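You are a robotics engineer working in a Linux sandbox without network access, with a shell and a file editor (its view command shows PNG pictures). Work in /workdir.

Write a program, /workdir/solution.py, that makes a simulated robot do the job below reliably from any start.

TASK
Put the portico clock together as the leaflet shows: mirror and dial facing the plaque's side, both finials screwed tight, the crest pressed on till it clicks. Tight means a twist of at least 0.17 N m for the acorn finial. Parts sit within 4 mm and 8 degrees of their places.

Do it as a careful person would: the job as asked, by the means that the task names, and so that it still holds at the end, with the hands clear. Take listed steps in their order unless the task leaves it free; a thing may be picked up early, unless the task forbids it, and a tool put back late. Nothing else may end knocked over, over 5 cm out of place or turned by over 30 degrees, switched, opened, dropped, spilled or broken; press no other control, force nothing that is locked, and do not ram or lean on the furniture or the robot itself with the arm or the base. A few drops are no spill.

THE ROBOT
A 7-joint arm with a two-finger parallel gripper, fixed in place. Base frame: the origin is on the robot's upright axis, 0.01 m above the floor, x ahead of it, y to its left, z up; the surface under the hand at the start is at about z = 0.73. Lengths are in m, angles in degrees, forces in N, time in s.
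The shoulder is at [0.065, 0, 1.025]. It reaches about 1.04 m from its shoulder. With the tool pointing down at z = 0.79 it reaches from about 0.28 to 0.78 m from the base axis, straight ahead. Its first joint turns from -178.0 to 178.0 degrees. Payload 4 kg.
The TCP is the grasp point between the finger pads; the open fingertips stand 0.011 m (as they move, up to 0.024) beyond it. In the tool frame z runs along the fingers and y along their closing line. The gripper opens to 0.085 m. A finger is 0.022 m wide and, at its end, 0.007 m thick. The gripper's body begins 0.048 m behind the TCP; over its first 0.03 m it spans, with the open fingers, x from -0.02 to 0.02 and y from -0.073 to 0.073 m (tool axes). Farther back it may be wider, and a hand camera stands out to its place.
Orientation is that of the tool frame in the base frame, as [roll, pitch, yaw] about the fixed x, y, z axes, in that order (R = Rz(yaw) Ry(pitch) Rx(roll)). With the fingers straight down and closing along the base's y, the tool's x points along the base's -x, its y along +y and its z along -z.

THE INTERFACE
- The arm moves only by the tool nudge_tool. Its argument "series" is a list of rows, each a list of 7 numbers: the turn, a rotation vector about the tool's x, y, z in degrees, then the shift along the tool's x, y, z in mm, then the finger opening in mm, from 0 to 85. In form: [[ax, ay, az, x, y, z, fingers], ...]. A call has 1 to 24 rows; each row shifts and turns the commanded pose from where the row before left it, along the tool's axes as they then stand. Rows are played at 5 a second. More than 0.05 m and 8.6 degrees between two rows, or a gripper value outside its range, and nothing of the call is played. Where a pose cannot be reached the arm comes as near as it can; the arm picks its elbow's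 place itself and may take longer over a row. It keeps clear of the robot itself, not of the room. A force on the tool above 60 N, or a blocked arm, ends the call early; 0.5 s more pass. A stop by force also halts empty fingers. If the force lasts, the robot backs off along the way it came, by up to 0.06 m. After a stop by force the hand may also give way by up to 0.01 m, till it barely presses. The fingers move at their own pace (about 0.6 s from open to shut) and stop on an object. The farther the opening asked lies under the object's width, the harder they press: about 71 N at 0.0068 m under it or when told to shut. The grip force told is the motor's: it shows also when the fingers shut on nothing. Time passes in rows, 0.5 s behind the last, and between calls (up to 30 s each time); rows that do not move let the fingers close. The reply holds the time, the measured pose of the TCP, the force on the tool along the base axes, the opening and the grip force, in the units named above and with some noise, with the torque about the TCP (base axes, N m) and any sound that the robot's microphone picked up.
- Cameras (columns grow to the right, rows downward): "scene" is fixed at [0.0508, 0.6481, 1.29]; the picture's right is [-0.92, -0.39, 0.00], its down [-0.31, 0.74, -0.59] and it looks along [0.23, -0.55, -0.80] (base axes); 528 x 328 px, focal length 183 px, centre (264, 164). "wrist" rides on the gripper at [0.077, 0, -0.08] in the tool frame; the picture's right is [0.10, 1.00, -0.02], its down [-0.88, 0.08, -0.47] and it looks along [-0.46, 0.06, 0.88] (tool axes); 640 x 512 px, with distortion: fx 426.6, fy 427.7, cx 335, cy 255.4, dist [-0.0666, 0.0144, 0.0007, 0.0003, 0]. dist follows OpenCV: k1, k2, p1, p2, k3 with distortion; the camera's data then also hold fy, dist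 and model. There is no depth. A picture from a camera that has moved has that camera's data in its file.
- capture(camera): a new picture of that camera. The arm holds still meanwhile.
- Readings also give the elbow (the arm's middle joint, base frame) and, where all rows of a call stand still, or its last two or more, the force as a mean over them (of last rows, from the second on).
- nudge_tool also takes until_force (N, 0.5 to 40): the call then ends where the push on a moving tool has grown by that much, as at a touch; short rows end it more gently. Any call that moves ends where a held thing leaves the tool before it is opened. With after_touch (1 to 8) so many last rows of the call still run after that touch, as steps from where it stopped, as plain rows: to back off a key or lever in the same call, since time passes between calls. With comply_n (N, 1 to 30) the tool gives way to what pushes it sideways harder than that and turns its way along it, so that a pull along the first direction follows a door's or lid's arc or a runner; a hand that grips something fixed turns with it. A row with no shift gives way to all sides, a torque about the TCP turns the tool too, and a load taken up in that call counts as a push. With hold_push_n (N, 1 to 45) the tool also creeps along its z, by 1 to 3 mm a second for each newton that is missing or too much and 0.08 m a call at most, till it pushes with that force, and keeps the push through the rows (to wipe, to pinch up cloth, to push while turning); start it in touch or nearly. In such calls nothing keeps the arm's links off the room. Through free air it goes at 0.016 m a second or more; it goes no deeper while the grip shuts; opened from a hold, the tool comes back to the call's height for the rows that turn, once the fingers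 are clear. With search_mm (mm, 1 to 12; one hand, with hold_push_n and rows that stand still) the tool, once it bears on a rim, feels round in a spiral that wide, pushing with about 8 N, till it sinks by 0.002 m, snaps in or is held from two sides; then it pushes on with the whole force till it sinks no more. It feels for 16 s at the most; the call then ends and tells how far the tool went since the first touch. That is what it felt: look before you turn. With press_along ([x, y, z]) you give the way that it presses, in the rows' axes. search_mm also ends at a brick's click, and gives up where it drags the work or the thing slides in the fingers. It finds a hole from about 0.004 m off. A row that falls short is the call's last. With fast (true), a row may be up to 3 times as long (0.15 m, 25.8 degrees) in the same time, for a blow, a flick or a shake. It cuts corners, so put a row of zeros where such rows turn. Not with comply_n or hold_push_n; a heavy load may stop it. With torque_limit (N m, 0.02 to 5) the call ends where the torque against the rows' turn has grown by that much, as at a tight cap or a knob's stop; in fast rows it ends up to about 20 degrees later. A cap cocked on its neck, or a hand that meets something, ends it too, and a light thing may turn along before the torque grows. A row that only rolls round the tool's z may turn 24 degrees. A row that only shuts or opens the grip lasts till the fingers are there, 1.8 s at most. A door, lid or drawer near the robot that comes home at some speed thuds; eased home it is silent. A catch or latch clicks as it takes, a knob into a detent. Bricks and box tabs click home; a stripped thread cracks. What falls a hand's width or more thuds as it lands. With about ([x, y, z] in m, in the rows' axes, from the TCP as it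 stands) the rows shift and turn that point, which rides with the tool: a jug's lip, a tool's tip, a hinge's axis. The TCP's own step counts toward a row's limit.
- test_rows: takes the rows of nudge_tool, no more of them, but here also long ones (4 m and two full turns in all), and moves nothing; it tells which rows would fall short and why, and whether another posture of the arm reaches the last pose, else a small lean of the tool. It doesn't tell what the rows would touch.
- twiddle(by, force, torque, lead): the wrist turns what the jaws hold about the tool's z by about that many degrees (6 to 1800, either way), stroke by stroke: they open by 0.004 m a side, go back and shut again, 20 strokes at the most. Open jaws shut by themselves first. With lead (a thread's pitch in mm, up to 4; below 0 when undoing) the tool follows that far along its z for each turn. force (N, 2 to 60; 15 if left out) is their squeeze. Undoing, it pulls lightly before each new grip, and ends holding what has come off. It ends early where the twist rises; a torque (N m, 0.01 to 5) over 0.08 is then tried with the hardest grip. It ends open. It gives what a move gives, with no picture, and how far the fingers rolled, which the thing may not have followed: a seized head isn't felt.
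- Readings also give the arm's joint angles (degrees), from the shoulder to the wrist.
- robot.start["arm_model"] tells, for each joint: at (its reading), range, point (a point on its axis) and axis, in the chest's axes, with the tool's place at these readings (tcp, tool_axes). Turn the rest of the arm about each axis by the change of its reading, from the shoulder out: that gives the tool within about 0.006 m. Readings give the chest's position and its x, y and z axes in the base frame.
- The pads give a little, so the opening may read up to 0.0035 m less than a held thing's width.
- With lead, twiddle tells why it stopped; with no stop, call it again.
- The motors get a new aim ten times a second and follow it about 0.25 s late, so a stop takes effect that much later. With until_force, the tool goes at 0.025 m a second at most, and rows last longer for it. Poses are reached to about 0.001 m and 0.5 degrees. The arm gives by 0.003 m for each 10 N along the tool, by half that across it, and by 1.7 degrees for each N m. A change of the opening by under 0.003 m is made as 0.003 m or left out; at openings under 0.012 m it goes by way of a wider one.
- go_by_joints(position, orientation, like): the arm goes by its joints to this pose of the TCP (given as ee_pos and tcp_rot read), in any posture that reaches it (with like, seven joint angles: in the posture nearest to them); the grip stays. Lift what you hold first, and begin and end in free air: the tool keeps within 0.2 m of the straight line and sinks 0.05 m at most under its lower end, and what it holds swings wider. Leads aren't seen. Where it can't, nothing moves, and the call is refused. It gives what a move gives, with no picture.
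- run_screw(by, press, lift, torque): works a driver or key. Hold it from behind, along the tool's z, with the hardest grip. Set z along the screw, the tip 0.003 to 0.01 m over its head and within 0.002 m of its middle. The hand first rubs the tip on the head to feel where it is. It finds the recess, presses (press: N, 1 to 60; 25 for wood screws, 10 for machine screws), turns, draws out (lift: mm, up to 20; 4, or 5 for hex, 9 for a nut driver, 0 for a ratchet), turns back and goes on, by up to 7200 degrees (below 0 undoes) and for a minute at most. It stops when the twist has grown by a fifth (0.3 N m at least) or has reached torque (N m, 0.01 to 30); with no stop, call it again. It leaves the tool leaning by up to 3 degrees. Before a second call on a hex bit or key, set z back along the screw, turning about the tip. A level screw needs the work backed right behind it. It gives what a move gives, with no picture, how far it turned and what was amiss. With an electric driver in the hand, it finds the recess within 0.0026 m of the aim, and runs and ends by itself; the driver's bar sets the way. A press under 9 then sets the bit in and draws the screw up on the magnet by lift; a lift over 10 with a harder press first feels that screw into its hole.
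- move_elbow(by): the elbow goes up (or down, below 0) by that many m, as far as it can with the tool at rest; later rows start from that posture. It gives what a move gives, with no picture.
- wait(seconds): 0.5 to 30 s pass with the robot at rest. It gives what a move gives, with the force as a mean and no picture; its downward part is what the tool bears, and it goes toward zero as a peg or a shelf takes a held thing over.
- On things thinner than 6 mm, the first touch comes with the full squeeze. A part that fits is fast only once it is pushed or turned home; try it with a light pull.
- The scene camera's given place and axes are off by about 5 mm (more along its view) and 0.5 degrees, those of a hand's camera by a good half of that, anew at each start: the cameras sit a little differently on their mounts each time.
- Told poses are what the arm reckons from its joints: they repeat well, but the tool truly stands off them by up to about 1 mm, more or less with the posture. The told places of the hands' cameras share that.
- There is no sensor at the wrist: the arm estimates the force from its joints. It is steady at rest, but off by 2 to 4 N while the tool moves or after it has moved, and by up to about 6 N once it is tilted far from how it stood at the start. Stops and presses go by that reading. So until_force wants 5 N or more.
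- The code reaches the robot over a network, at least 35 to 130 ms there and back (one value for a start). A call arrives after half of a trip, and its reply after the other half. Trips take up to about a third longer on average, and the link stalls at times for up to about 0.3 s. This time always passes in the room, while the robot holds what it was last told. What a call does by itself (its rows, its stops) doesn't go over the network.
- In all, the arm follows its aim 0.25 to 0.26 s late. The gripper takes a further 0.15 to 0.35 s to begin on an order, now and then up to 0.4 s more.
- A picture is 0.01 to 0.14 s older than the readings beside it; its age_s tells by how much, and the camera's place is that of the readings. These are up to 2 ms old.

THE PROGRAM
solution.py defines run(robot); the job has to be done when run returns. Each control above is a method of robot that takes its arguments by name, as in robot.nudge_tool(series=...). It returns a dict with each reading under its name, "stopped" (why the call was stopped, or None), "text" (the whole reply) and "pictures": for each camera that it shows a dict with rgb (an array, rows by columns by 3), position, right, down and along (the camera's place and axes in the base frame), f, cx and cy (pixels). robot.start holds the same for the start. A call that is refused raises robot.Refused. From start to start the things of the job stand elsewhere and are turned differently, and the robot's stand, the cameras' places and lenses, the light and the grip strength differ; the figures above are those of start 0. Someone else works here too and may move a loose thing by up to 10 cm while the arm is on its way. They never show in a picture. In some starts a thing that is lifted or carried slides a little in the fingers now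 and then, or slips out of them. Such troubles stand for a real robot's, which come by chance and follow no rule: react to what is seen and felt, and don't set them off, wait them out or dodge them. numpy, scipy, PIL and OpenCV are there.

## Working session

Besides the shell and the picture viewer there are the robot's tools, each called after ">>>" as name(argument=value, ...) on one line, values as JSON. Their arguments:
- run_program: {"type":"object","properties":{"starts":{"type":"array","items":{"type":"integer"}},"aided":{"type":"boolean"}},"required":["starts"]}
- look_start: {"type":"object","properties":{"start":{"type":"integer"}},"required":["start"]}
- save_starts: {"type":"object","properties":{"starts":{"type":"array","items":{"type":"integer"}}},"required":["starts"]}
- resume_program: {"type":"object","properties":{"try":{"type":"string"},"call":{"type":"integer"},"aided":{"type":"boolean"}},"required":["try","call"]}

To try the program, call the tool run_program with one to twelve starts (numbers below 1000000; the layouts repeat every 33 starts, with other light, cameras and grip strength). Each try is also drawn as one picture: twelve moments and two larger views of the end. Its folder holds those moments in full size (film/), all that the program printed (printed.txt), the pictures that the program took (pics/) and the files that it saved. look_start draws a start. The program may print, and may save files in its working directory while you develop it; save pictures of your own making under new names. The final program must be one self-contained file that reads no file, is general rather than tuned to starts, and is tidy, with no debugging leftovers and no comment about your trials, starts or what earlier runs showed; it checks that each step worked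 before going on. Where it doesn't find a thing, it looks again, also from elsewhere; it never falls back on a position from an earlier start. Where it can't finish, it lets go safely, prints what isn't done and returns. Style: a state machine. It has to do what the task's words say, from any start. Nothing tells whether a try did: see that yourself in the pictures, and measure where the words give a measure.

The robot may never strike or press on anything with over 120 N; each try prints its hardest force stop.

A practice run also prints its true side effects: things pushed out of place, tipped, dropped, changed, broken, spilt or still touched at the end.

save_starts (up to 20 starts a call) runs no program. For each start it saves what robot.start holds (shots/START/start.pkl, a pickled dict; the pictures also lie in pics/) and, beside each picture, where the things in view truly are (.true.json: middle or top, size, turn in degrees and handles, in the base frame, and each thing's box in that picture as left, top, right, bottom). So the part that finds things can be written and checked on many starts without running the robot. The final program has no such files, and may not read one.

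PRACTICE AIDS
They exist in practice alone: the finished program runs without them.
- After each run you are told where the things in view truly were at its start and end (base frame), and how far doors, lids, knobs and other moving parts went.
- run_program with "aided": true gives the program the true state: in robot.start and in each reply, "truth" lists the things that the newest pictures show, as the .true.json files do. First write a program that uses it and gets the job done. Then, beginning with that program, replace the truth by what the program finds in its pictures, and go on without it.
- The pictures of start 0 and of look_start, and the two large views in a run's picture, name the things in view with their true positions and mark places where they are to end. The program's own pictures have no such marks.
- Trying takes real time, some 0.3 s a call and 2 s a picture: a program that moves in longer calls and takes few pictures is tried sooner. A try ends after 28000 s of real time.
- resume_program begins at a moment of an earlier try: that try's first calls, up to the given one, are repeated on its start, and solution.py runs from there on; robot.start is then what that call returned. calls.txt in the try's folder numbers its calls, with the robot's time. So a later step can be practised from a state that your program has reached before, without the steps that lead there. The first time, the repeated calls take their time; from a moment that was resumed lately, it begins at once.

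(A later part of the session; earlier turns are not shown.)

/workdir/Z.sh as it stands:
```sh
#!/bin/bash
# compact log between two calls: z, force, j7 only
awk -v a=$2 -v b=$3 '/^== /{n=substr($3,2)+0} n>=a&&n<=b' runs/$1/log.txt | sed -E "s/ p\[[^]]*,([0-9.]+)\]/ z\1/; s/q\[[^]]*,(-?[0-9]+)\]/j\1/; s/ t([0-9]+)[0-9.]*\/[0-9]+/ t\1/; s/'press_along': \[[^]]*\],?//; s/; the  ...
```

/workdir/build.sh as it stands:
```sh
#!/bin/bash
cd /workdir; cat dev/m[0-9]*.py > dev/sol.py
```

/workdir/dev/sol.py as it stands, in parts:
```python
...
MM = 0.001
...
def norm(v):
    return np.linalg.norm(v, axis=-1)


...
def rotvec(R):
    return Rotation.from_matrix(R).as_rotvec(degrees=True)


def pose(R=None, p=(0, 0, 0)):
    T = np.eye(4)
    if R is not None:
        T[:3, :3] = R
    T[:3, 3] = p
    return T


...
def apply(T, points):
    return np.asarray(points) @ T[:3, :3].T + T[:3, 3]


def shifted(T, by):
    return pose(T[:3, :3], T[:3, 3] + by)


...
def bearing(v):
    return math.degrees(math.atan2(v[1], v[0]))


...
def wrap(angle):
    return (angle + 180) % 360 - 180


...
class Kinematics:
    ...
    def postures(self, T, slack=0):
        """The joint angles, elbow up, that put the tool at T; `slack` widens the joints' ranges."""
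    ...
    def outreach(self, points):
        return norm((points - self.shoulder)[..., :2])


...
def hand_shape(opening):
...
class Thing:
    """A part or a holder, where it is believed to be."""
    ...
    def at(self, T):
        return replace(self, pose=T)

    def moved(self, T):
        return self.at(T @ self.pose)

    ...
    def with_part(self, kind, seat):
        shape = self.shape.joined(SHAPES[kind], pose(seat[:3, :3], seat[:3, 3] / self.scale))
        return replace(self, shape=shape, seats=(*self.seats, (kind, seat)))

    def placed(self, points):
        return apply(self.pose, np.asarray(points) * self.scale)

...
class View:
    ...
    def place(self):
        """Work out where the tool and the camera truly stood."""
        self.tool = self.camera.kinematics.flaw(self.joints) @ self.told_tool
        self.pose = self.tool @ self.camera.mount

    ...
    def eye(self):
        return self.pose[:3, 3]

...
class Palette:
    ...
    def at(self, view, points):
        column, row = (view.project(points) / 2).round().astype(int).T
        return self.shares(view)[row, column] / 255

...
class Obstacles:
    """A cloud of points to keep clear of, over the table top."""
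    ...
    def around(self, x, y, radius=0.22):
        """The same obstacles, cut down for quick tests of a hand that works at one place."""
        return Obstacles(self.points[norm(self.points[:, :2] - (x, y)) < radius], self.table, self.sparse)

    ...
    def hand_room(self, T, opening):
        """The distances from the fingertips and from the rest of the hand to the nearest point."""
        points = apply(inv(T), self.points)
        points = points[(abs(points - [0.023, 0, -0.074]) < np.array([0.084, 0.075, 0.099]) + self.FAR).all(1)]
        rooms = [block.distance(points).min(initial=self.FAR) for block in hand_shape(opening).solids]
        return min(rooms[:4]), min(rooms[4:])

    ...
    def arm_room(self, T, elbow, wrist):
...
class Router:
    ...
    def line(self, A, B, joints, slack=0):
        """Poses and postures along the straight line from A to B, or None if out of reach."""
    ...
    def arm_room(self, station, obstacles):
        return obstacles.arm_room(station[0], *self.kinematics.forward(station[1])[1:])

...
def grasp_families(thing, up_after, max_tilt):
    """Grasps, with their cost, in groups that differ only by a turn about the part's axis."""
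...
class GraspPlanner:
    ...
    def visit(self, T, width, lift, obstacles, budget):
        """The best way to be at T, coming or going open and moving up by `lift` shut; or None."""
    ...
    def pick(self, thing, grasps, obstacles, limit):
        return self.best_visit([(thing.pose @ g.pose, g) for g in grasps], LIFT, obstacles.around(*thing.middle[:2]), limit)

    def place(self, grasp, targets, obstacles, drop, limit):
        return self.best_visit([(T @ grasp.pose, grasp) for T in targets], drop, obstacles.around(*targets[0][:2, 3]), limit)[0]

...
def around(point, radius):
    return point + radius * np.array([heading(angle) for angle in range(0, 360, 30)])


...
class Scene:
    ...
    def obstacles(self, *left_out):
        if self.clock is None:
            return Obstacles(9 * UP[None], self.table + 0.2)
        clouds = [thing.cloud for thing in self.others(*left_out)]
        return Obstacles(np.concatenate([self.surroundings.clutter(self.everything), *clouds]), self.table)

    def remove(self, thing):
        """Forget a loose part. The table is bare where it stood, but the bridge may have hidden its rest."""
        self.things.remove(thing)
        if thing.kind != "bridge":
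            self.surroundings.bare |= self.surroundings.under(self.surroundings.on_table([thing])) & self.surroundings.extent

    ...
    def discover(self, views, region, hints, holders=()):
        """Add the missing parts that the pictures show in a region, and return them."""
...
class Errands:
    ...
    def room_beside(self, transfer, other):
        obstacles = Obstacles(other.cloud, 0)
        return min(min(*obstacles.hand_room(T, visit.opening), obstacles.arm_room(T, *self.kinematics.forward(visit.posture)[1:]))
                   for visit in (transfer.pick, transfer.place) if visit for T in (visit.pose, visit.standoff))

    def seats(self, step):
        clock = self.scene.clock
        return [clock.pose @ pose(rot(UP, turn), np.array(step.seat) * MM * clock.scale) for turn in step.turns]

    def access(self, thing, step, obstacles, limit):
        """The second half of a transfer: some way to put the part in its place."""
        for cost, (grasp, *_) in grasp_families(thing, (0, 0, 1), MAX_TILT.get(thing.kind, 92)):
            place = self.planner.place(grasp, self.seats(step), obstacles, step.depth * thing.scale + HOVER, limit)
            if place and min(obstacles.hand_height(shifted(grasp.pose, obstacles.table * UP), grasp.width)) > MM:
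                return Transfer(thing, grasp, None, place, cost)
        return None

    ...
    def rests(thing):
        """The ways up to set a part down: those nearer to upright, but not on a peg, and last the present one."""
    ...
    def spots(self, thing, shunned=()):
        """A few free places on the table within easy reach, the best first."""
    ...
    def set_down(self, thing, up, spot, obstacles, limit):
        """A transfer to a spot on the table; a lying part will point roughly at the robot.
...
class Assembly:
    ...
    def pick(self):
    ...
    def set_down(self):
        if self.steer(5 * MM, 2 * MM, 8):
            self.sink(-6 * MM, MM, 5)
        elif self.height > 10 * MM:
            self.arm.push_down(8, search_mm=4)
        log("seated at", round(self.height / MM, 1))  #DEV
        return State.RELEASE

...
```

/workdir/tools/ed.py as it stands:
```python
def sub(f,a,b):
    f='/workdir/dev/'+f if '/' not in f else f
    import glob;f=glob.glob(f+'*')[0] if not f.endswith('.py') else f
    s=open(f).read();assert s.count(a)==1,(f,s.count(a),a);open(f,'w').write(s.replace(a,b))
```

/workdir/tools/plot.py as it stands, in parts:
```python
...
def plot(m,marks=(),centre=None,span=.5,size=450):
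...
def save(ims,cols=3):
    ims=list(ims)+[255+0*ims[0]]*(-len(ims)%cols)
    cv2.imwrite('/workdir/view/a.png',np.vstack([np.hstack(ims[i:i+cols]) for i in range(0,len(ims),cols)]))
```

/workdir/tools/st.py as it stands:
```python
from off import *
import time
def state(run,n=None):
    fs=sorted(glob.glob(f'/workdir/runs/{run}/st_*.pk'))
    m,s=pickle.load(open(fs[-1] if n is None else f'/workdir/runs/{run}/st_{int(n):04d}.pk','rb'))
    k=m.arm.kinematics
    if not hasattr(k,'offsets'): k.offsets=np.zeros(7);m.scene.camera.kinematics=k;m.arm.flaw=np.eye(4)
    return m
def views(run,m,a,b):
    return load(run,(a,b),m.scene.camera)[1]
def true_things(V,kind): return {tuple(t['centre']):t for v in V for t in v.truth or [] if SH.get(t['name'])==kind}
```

```bash
cd /workdir/tools; python - <<'E'
from ed import sub
sub('m60','''            clock = clock.moved(pose(None, -shift @ level * level / (1 + 7 * sight[2] ** 2)))
''','''            if norm(np.cross(shift, sight)) < 3 * MM:
                clock = clock.moved(pose(None, -shift @ level * level / (1 + 1.5 * sight[2] ** 2)))
''')
E
../build.sh; cat plot.py | head -30; python - <<'E'
from st import *
from plot import *
m=state('024_start153',258);sc=m.scene;V=views('024_start153',m,258,265);th=[t for t in sc.parts if t.kind=='base'][0];sc.remove(th);sc.missing=['base']
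f=sc.discover(V,around(th.middle,.15),[th])[0];E=m.errands;print(f.bottom-sc.table,E.spots(f),E.rests(f))
for name,ob in (('all',sc.obstacles(f)),('nomov',sc.obstacles(*sc.parts))):
  for up in E.rests(f):
    fam=grasp_families(f,tuple(np.round(up,4)),92);ok=[c for c,g in fam if E.planner.pick(f,g,ob,12)[0]]
    print(name,np.round(up,2),len(fam),len(ok),[bool(E.set_down(f,up,s,ob,12)) for s in E.spots(f)])
st=[s for s in m.todo if s.kind=='base']
print([bool(E.access(f.at(np.eye(4)),s,sc.obstacles(f),12)) for s in st])
save([plot(m,[f.middle],f.middle)])
E
```

```text
from st import *
def plot(m,marks=(),centre=None,span=.5,size=450):
    sc=m.scene;c=(centre if centre is not None else sc.clock.middle)[:2];im=np.full((size,size,3),255,np.uint8)
    def px(p): return np.int32(((np.atleast_2d(p)[:,:2]-c)/span*[1,-1]+.5)*size)
    def dots(p,col,r=1):
        for q in px(p): cv2.circle(im,tuple(map(int,q)),r,col,-1)
    S=sc.surroundings;dots(S.centres((S.floor(sc.everything)>0)[None]),(225,235,225),int(size/span*.006))
    cl=S.clutter(sc.everything)
    for lo,col in((0,(200,170,255)),(.03,(120,80,255)),(.1,(0,0,160))): dots(cl[cl[:,2]>sc.table+lo],col,2)
    for t in sc.everything: dots(t.cloud,(60,120,160) if t.kind in HOLDERS else (90,90,90),0)
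    for t,col in zip(marks,[(255,0,0),(0,160,0),(0,160,255)]): dots(t,col,0)
    for t in sc.things: cv2.putText(im,t.kind[:3],tuple(map(int,px(t.middle)[0]+[8,-8])),0,.4,(0,0,0))
    for r in(.4,.53,.7,.85): cv2.circle(im,tuple(map(int,px(sc.kinematics.shoulder)[0])),int(r/span*size),(200,200,120))
    return im
def save(ims,cols=3):
    ims=list(ims)+[255+0*ims[0]]*(-len(ims)%cols)
    cv2.imwrite('/workdir/view/a.png',np.vstack([np.hstack(ims[i:i+cols]) for i in range(0,len(ims),cols)]))
-8.347258229857157e-05 [(np.float64(0.030000000000000027), np.float64(0.5300000000000001), np.float64(0.750397860252191)), (np.float64(-0.010000000000000009), np.float64(0.6), np.float64(0.750397860252191)), (np.float64(0.09999999999999998), np.float64(0.4900000000000001), np.float64(0.750397860252191)), (np.float64(0.6300000000000001), np.float64(0.020000000000000018), np.float64(0.750397860252191))] [(np.float64(0.0), np.float64(0.0), np.float64(1.0)), (np.float64(0.2071), np.float64(0.97832), np.float64(0.0)), (np.float64(0.175631), np.float64(0.829662), np.float64(-0.529919))]
all [0. 0. 1.] 22 0 [False, False, False, False]
all [0.21 0.98 0.  ] 58 0 [False, False, False, False]
all [ 0.18  0.83 -0.53] 64 0 [False, False, False, False]
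nomov [0. 0. 1.] 22 3 [False, False, False, False]
nomov [0.21 0.98 0.  ] 58 24 [True, True, True, True]
nomov [ 0.18  0.83 -0.53] 64 24 [True, True, True, True]
[False]
```

```bash
cd /workdir/tools; python - <<'E'
from st import *
from plot import *
ims=[]
for n in (186,258):
    m=state('024_start153',n);sc=m.scene;E=m.errands;f=[t for t in sc.parts if t.kind=='base'][0]
    s=[s for s in m.todo if s.kind=='base'][0];u=f.at(np.eye(4));print(n,s.seat,len(m.todo))
    a=E.access(u,s,sc.obstacles(f),12);w=E.access(u,s,sc.obstacles(*sc.parts),12);print(a and (a.cost,a.place.cost),w and (w.cost,w.place.cost))
    if w: print([(p.kind,round(E.room_beside(w,p)*1e3)) for p in sc.parts if E.room_beside(w,p)<.03])
    ims.append(plot(m,[f.cloud]+([apply(w.place.pose,hand_shape(.04).cloud)] if w else []),None,.6,600))
save(ims,2)
E
cd ..; ./Z.sh 024_start153 207 262 150 | grep -v '^  #' | grep -vE '^(load|slip|==)'
```

```text
186 (-76, 0, 31) 11
None None
258 (-76, 0, 31) 10
None None
PLAN base ('base', False, 180, 34, [4.1, 50.0, 40.0, 1.1, 0.3])
   truth base [-0.3, -0.8, 1.1] tilt 180.0 180 yaw 54.8 78.0 
PLAN base ('base', False, 180, 34, [4.2, 50.0, 40.0, 1.2, 0.3])
standoff [0.3 0.6 0. ] 0.69
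grip 34.0 33.6 82.4 [-0.0,-0.3,-1.2,0.1,0.1,-0.1] 0.73
   truth base [-0.1, -0.5, 1.9] tilt 180.0 180 yaw 67.5 78.0 
TROUBLE CARRY the part slipped out of the fingers
clock hidden
PLAN base ('base', True, 0, 34, [5.9, 40.0, 40.0, 0.3, 2.8])
   truth base [-0.9, -0.6, 1.1] tilt 0.0 0 yaw -1.7 135.0 
PLAN base ('base', True, 0, 34, [5.9, 40.0, 40.0, 0.3, 2.8])
standoff [ 0.1  0.1 -0.3] 0.85
grip 34.0 33.6 82.8 [0.5,1.2,-1.2,0.2,0.0,0.1] 0.64
   truth base [0.0, 0.7, 0.1] tilt 0.1 1 yaw -2.4 136.0 
   truth base [-0.5, -1.5, 0.8] tilt 0.1 1 yaw 112.8 -109.0 
clock 0.54 [1.3,0.9,0.0,0.0,0.0,-0.2]
   truth plinth [-0.7, -1.3, 0.8] tilt 0.0 0 yaw -127.7 -128.0 
entered -5.1 aside 0.7
seated at 1.0
clock 0.46 [-0.2,0.5,0.0,0.0,0.0,-0.0]
glimpse [-1.2,-1.6,0.0,0.0,0.0,-6.7] 0.79
   truth base [-0.7, 0.0, -0.3] tilt 0.0 0 yaw 112.3 -109.0 
PLAN base None
   truth base [-1.2, 2.9, -4.7] tilt 141.6 121 yaw 10.8 117.0 
```

View /workdir/view/a.png

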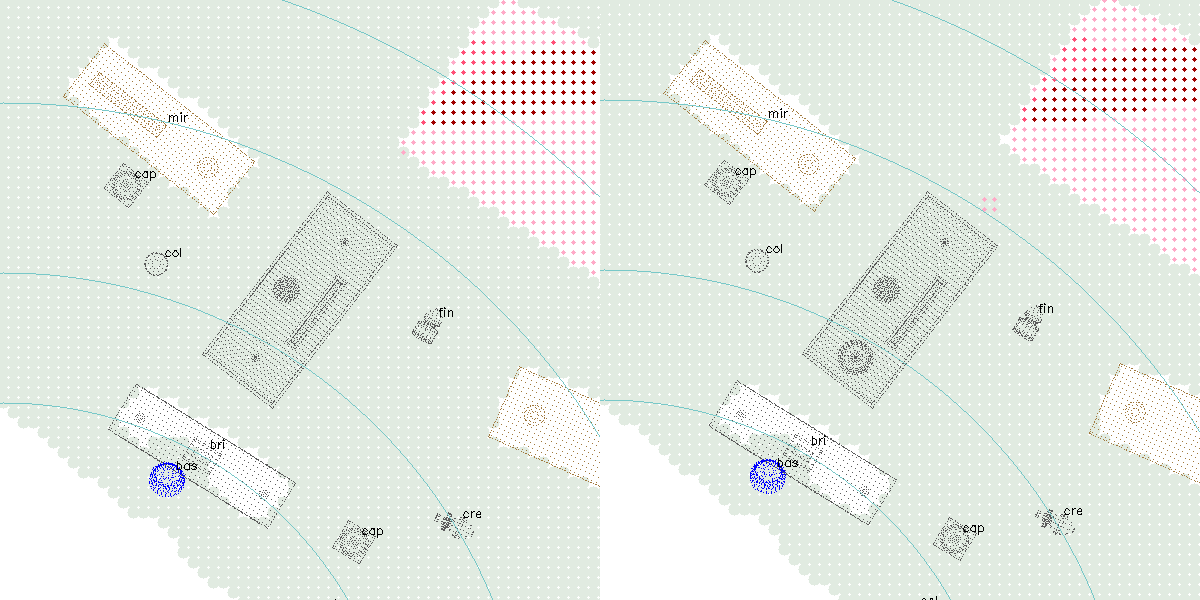

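```bash
cd /workdir/tools; cat > reach.py <<'E'
from st import *
m=state('024_start153',258);sc=m.scene;E=m.errands;K=sc.kinematics;c0=sc.clock
print(K.outreach(c0.placed(np.outer([-76,0,76],EX)*MM)),wrap(bearing(c0.pose[:3,0])-bearing(c0.middle-K.shoulder)),c0.scale,sc.table)
steps=[s for g in LEAFLET for s in g]
def test(ang,r,scale,table,limit=12):
    sc.table=table
    c=Thing('plinth',pose(rot(UP,ang),(0,0,table)),scale)
    for d in np.arange(.4,.8,.001):
        k=c.at(shifted(c.pose,[d,0,0]));o=K.outreach(k.placed(np.outer([-76,0,76],EX)*MM))
        if max(o-[r,r-.015,r])>0: break
    sc.clock=k;bad=[]
    for s in steps:
        a=E.access(Thing(s.kind,np.eye(4),scale),s,Obstacles(sc.clock.cloud,table),limit)
        if not a: bad.append(s.kind[:3]+'-0+'[int(np.sign(s.seat[0]))+1])
        sc.clock=sc.clock.with_part(s.kind,inv(sc.clock.pose)@E.seats(s)[0])
    return ','.join(bad) or 'ok'
if __name__=='__main__':
  for r in map(float,sys.argv[3:]):
    print(r,[(a,test(a,r,float(sys.argv[1]),float(sys.argv[2]))) for a in (0,10,20,45,90,135,160,170,180,190,200,225,270,315,340,350)],flush=True)
E
(timeout 500 python reach.py .957 .7504 .66 .645 > /tmp/a.txt & timeout 500 python reach.py 1.04 .7504 .66 .645 > /tmp/b.txt; wait); cat /tmp/a.txt /tmp/b.txt
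```

```text
[0.65 0.58 0.51] 172.8700081988975 0.9570672163335061 0.750397860252191
0.66 [(0, 'ok'), (10, 'bas+'), (20, 'bas+'), (45, 'ok'), (90, 'ok'), (135, 'ok'), (160, 'bas-'), (170, 'bas-'), (180, 'ok'), (190, 'ok'), (200, 'ok'), (225, 'ok'), (270, 'ok'), (315, 'ok'), (340, 'ok'), (350, 'ok')]
0.645 [(0, 'ok'), (10, 'bas+'), (20, 'bas+'), (45, 'ok'), (90, 'ok'), (135, 'ok'), (160, 'bas-'), (170, 'bas-'), (180, 'ok'), (190, 'ok'), (200, 'ok'), (225, 'ok'), (270, 'ok'), (315, 'ok'), (340, 'ok'), (350, 'ok')]
[0.65 0.58 0.51] 172.8700081988975 0.9570672163335061 0.750397860252191
0.66 [(0, 'ok'), (10, 'bas+'), (20, 'bas+'), (45, 'ok'), (90, 'ok'), (135, 'ok'), (160, 'bas-'), (170, 'bas-'), (180, 'ok'), (190, 'ok'), (200, 'ok'), (225, 'ok'), (270, 'ok'), (315, 'ok'), (340, 'ok'), (350, 'ok')]
0.645 [(0, 'ok'), (10, 'bas+'), (20, 'bas+'), (45, 'ok'), (90, 'ok'), (135, 'ok'), (160, 'bas-'), (170, 'bas-'), (180, 'ok'), (190, 'ok'), (200, 'ok'), (225, 'ok'), (270, 'ok'), (315, 'ok'), (340, 'ok'), (350, 'ok')]
```

```bash
cd /workdir; sed -n '/^def finger_reach/,$p' dev/m20*.py; cd tools; cat > reach2.py <<'E'
from reach import *
print(K.low,K.high,K.upper,K.fore,K.hand)
f=Thing('base',np.eye(4),c0.scale);s=[s for s in m.todo if s.kind=='base'][0];ob=Obstacles(sc.clock.cloud,sc.table);lift=s.depth*f.scale+HOVER
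for cost,(g,*_) in sorted(grasp_families(f,(0,0,1),92),key=lambda x:rotvec(x[1][0].pose[:3,:3]@rot(EY,180))[1]):
    lean=rotvec(g.pose[:3,:3]@rot(EY,180))[1];row=[]
    if round(lean)%10: continue
    for S in E.seats(s):
        T=S@g.pose;d=wrap(bearing(-T[:3,2])-bearing(S[:3,3]-K.shoulder));q=K.postures(T)
        hit=min(min(ob.hand_room(shifted(T,h*UP),g.width)) for h in np.arange(0,lift,.012))<.0023
        w=q and sc.router.line(T,shifted(T,lift*UP),q[0])
        c='#' if hit else 'k' if not q else 'l' if not w else 'a' if min(sc.router.arm_room(w[e],ob) for e in(0,-1))<.01 else 'O' if E.planner.visit(T,g.width,lift,ob,12) else 's'
        row.append((d,c))
    print(f'{lean:4.0f}',''.join(c for _,c in sorted(row)))
E
python reach2.py
```

```text
def finger_reach(opening):
    """How far the fingertips stand beyond the TCP; they swing forward as they close."""
    return math.sqrt((57.5 * MM) ** 2 - (opening / 2 - 5.5 * MM) ** 2) - 33 * MM


@functools.lru_cache(64)
def hand_shape(opening):
    inner, tip = opening / 2 / MM, finger_reach(opening) / MM
    fingers = [Block("hand", half, sorted((side * inner, side * (inner + thick))), span)
               for half, thick, span in ((11, 7.5, (tip - 39, tip)), (11, 16, (tip - 39, tip - 14)),
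                                         (20, 32, (-60, tip - 39)))
               for side in (1, -1)]
    body = [(20, 73, (-95, -48)), (38, 43, (-172, -66)), ((-61, -35), 19, (-120, -75))]
    cameras = [((30, 106), 22, (-135, -68)), ((30, 91), 49, (-172, -132))]
    return Shape(*fingers, *[Block("hand", *ranges) for ranges in body + cameras])


[0.65 0.58 0.51] 172.8700081988975 0.9570672163335061 0.750397860252191
[-169. -120. -169.   20. -169. -111. -169.] [169. 120. 169. 139. 169. 111. 169.] 0.4207919913686571 0.31440357822391274 0.30950059773771044
 -70 ########################
 -60 ###########k############
 -50 ########################
 -40 ###########k#####l######
 -30 ########################
 -20 ########################
 -10 ########################
  -0 ########################
  10 ########################
  20 ########################
  30 ########################
  40 ########################
  50 ########################
  60 ###########k############
  70 ########################
```

```bash
cd /workdir; ls; wc -l dev/m*.py; cat build.sh
```

```text
DROPS
L.sh
R.sh
S.sh
YAWS
Z.sh
build.sh
dev
exp.py
limit.txt
mem.log
pics
resume.txt
runs
shots
solution.py
start0
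tools
view
23:10 applied: hand model, router margins, shunned visits, SCREW/TIGHTEN, resync. mem.log = memory monitor (nohup)
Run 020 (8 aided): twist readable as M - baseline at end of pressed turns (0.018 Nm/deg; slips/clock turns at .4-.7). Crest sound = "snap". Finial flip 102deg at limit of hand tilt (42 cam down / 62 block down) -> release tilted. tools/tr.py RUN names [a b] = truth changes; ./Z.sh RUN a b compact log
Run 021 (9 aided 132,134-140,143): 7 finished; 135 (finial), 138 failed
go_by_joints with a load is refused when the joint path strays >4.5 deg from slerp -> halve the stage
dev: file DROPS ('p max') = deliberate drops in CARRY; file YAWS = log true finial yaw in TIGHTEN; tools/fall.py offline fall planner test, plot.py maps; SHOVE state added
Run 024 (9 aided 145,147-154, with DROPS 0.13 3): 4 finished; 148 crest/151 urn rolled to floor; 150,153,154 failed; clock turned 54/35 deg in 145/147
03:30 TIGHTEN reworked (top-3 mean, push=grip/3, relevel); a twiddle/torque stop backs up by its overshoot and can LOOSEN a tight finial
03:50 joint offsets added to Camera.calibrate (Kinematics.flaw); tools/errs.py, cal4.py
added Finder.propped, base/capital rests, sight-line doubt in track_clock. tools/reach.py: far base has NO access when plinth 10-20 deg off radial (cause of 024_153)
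    97 dev/m00_head.py
    73 dev/m10_kin.py
   102 dev/m12_arm.py
   210 dev/m20_shapes.py
   173 dev/m22_parts.py
   140 dev/m30_camera.py
    75 dev/m32_colour.py
    91 dev/m34_fit.py
   256 dev/m36_find.py
   197 dev/m50_route.py
   214 dev/m52_grasp.py
   288 dev/m60_scene.py
    43 dev/m62_hand.py
   247 dev/m64_errands.py
   371 dev/m70_machine.py
  2577 total
#!/bin/bash
cd /workdir; cat dev/m[0-9]*.py > dev/sol.py
```

```bash
cd /workdir; cat dev/m52*.py; cat tools/reach.py
```

```text
# ------------------------------------------------------------------------------------------------
# Choosing grasps
# ------------------------------------------------------------------------------------------------
@dataclass(frozen=True)
class Hold:
    """Two opposite patches of a part that the pads can press on (mm)."""

    width: float
    heights: tuple
    half_breadth: float = 2
    turns: tuple = None  # of the closing line about the part's axis; None for any
    aims: tuple = None  # (across, height) of good places for the pads; None for the middle
    cost: float = 0
    on_ledge: bool = False  # whether the fingertips have to stay above the patches' lower edge


ACROSS, ALONG = (0, 180), (90, 270)
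HOLDS = {
    "plinth": [Hold(20.6, (31, 43.8), turns=tuple(range(15, 360, 30)), on_ledge=True)],
    "mirror": [Hold(6, (0, 108), 40, ACROSS, ((0, 94), (24, 94), (-24, 94))),
               Hold(80, (0, 108), 3, ALONG, ((0, 96),), cost=4)],
    "urn": [Hold(26.6, (32, 42))],
    "base": [Hold(35.5, (0, 9))],
    "column": [Hold(23.6, (0, 80), aims=((0, 66), (0, 72), (0, 48)))],
    "capital": [Hold(33, (7.5, 16), 16, ACROSS + ALONG)],
    "bridge": [Hold(24.6, (13, 27), 16, ACROSS, on_ledge=True),
               Hold(32.8, (13, 27), 12, ALONG, cost=0.3, on_ledge=True),
               Hold(56, (0, 13), 40, ACROSS, cost=1)],
    "finial": [Hold(23.6, (0, 13)), Hold(23.6, (2.5, 13), on_ledge=True)],
    "drum": [Hold(35.5, (30, 90), 20, ACROSS, ((0, 72),)), Hold(18.4, (95, 107), cost=2, on_ledge=True),
             Hold(75.5, (52, 62), 17, ALONG, cost=3)],
    "crest": [Hold(22.8, (22, 32))],
}
TIP_CLEARANCE = 1.5 * MM
LIFT = 30 * MM
HOVER = 14 * MM


@dataclass(eq=False)
class Grasp:
    """The tool's pose in a part's frame, and the part's width there."""

    pose: np.ndarray
    width: float


def pad_place(thing, hold, aim, lean, floors):
    """The tool's pose on a hold that closes along y, backed off the floors, and its cost."""
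    R = rot(EY, 180 + lean)
    reach = finger_reach(hold.width * thing.scale * MM)
    tip = np.array([aim[0], 0, aim[1]]) * thing.scale * MM + 10 * MM * R[:, 2]
    for up, level in floors * 2:
        tip = tip + up * max(0, level + TIP_CLEARANCE - tip @ up + 11 * MM * abs(R[:, 0] @ up))
    x, z = np.meshgrid(np.arange(-hold.half_breadth, hold.half_breadth + 1), np.arange(*hold.heights) + 0.5)
    patch = (np.c_[x.ravel(), 0 * x.ravel(), z.ravel()] * thing.scale * MM - tip) @ R
    covered = patch[(abs(patch[:, 0]) < 10.5 * MM) & (patch[:, 2] < -0.5 * MM) & (patch[:, 2] > -36 * MM)]
    if len(covered) < 14:
        return None, math.inf
    return pose(R, tip - reach * R[:, 2]), hold.cost + 25 / len(covered) + abs(aim[0]) / 30


@functools.lru_cache(64)
def grasp_families(thing, up_after, max_tilt):
    """Grasps, with their cost, in groups that differ only by a turn about the part's axis."""
    up_now, up_after = thing.pose[2, :3], np.array(up_after)
    families = []
    for hold in HOLDS[thing.kind]:
        turns = hold.turns or range(0, 360, 15)
        leaning = [up for up in (up_now, up_after) if abs(up[2]) < 0.95]
        if hold.turns is None and leaning:
            turns = [bearing(leaning[0]), bearing(leaning[0]) + 180]
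        groups = [turns] if thing.kind in ROUND and not leaning else [[turn] for turn in turns]
        for group in groups:
            spin = rot(UP, group[0])
            floors = [(unit(up @ spin * [1, 0, 1]), (thing.shape.hull @ up).min() * thing.scale)
                      for up in (up_now, up_after)]
            if max(abs(up @ spin[:, 1]) for up in (up_now, up_after)) > 0.5:
                continue
            if hold.on_ledge:
                floors.append((UP, hold.heights[0] * thing.scale * MM))
            for aim, lean in itertools.product(hold.aims or [(0, np.mean(hold.heights))], range(-180, 180, 5)):
                T, cost = pad_place(thing, hold, aim, lean, floors)
                if T is None:
                    continue
                tilts = [angle_between(-spin @ T[:3, 2], up) for up in (up_now, up_after)]
                if tilts[0] < 80 and tilts[1] < max_tilt:
                    grasps = tuple(Grasp(pose(rot(UP, turn)) @ T, hold.width * thing.scale * MM) for turn in group)
                    families.append((cost + sum(tilts) / 90 + (np.array(tilts) ** 2).sum() / 60 ** 2, grasps))
    return sorted(families, key=lambda family: family[0])


@dataclass(eq=False)
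class Visit:
    """How the open hand comes to a pose at a part, or leaves it."""

    pose: np.ndarray
    standoff: np.ndarray
    posture: np.ndarray
    opening: float
    cost: float


@dataclass(eq=False)
class Transfer:
    """A way to take a thing and bring it to a target pose."""

    thing: Thing
    grasp: Grasp
    pick: Visit
    place: Visit
    cost: float
    step: Step = None  # the step of the leaflet that it does, if any
    depth: float = 0  # how far the part may have to go down a rod or into a socket

    @property
    def target(self):
        return self.place.pose @ inv(self.grasp.pose)

    def undone(self):
        """The transfer that takes the thing back to where it came from."""
        grasp = Grasp(inv(self.thing.pose) @ self.pick.pose, self.grasp.width)
        return replace(self, grasp=grasp, place=self.pick, step=None, depth=LIFT - HOVER)


class GraspPlanner:
    def __init__(self, router):
        self.router, self.kinematics, self.strain = router, router.kinematics, router.kinematics.strain
        self.shunned = []  # tool poses that turned out hard to get to

    def visit(self, T, width, lift, obstacles, budget):
        """The best way to be at T, coming or going open and moving up by `lift` shut; or None."""
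        postures = [q for q in self.kinematics.postures(T) if self.strain(q) < budget]
        tips, body = obstacles.hand_height(T, width)
        if not postures or tips < 0.5 * MM or body < 4 * MM:
            return None
        q = min(postures, key=self.strain)
        effort = self.strain(q) + 1.5 * sum(np.less(gap(T, other), (30 * MM, 20)).all() for other in self.shunned)

        def way_out(shift):
            way = self.router.line(T, shifted(T, shift), q)
            return way if way and min(self.router.arm_room(way[end], obstacles) for end in (0, -1)) > 10 * MM else None

        def crowding(poses, opening, limit):
            worst = 0
            for station in poses:
                tips, body = obstacles.hand_room(station, opening)
                room = min(tips, body - 1.5 * MM)
                worst = max(worst, math.inf if room < 0.8 * MM else 5 * MM / min(room, 12 * MM) - 5 / 12)
                if worst >= limit:
                    return math.inf
            return worst

        if not way_out(lift * UP):
            return None
        budget -= effort
        carried = crowding([shifted(T, h * UP) for h in np.arange(0, lift, 12 * MM)], width, budget)
        best = None
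        for spare, away in itertools.product((7, 4, 2.5), (-T[:3, 2], UP)) if carried < budget else ():
            opening = min(width + 2 * spare * MM, WIDE)
            snug = 8 * MM / max(opening - width, 0.1 * MM) - 4 / 7
            way = way_out(50 * MM * away) if snug + carried < budget else None
            if way:
                cost = snug + max(carried, crowding([station for station, _ in way], opening, budget - snug))
                if cost < budget:
                    best, budget = Visit(T, *way[-1], opening, cost + effort), cost - 0.05
        return best

    def best_visit(self, options, lift, obstacles, budget):
        """The cheapest of the visits to (tool pose, grasp) options."""
        best = None, None
        for T, grasp in sorted(options, key=lambda o: min(map(self.strain, self.kinematics.postures(o[0])), default=9)):
            visit = self.visit(T, grasp.width, lift, obstacles, budget)
            if visit:
                best, budget = (visit, grasp), visit.cost - 0.05
        return best

    @functools.lru_cache(2000)
    def pick(self, thing, grasps, obstacles, limit):
        return self.best_visit([(thing.pose @ g.pose, g) for g in grasps], LIFT, obstacles.around(*thing.middle[:2]), limit)

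    def place(self, grasp, targets, obstacles, drop, limit):
        return self.best_visit([(T @ grasp.pose, grasp) for T in targets], drop, obstacles.around(*targets[0][:2, 3]), limit)[0]

    def transfer(self, thing, targets, obstacles, drop, limit, max_tilt=92):
        """The cheapest transfer to one of the targets, which differ by turns about the vertical."""
        best, budget = None, math.inf
        for cost, grasps in grasp_families(thing, tuple(targets[0][2, :3].round(4)), max_tilt):
            if cost >= budget:
                break
            pick, grasp = self.pick(thing, grasps, obstacles, limit)
            place = pick and self.place(grasp, targets, obstacles, drop, min(limit, budget - cost - pick.cost))
            if place:
                best = Transfer(thing, grasp, pick, place, cost + pick.cost + place.cost)
                budget = best.cost - 0.15
        return best

    def push(self, thing, shift, obstacles, budget):
        """The cheapest way to shift a thing with the nearly shut fingertips, or None."""
        crowded, best = obstacles.plus(thing.cloud), None
        ahead, aside, _ = ((thing.cloud - thing.middle) @ rot(UP, bearing(shift))).T
        behind = thing.middle + (ahead[abs(aside) < 16 * MM].min() - 18 * MM) * unit(shift)
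        for (lean, toward), roll in itertools.product(
                [(0, 0), *itertools.product((20, 40), range(0, 360, 45))], range(0, 360, 90)):
            R = hand_axes(bearing(shift), lean, roll, toward)
            T = pose(R, behind - finger_reach(0) * R[:, 2])
            T = shifted(T, (thing.bottom + 3 * MM - obstacles.table - obstacles.hand_height(T, 0)[0]) * UP)
            roomy = all(min(obstacles.hand_room(shifted(T, by), 8 * MM)) > MM for by in np.linspace(0, shift, 8))
            visit = roomy and self.visit(T, 0, 0, crowded, budget - lean / 40)
            if visit and self.router.line(T, shifted(T, shift), visit.posture):
                budget = visit.cost + lean / 40
                best = Transfer(thing, Grasp(inv(thing.pose) @ T, 0), visit, replace(visit, pose=shifted(T, shift)), budget)
        return best


from st import *
m=state('024_start153',258);sc=m.scene;E=m.errands;K=sc.kinematics;c0=sc.clock
print(K.outreach(c0.placed(np.outer([-76,0,76],EX)*MM)),wrap(bearing(c0.pose[:3,0])-bearing(c0.middle-K.shoulder)),c0.scale,sc.table)
steps=[s for g in LEAFLET for s in g]
def test(ang,r,scale,table,limit=12):
    sc.table=table
    c=Thing('plinth',pose(rot(UP,ang),(0,0,table)),scale)
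    for d in np.arange(.4,.8,.001):
        k=c.at(shifted(c.pose,[d,0,0]));o=K.outreach(k.placed(np.outer([-76,0,76],EX)*MM))
        if max(o-[r,r-.015,r])>0: break
    sc.clock=k;bad=[]
    for s in steps:
        a=E.access(Thing(s.kind,np.eye(4),scale),s,Obstacles(sc.clock.cloud,table),limit)
        if not a: bad.append(s.kind[:3]+'-0+'[int(np.sign(s.seat[0]))+1])
        sc.clock=sc.clock.with_part(s.kind,inv(sc.clock.pose)@E.seats(s)[0])
    return ','.join(bad) or 'ok'
if __name__=='__main__':
  for r in map(float,sys.argv[3:]):
    print(r,[(a,test(a,r,float(sys.argv[1]),float(sys.argv[2]))) for a in (0,10,20,45,90,135,160,170,180,190,200,225,270,315,340,350)],flush=True)
```

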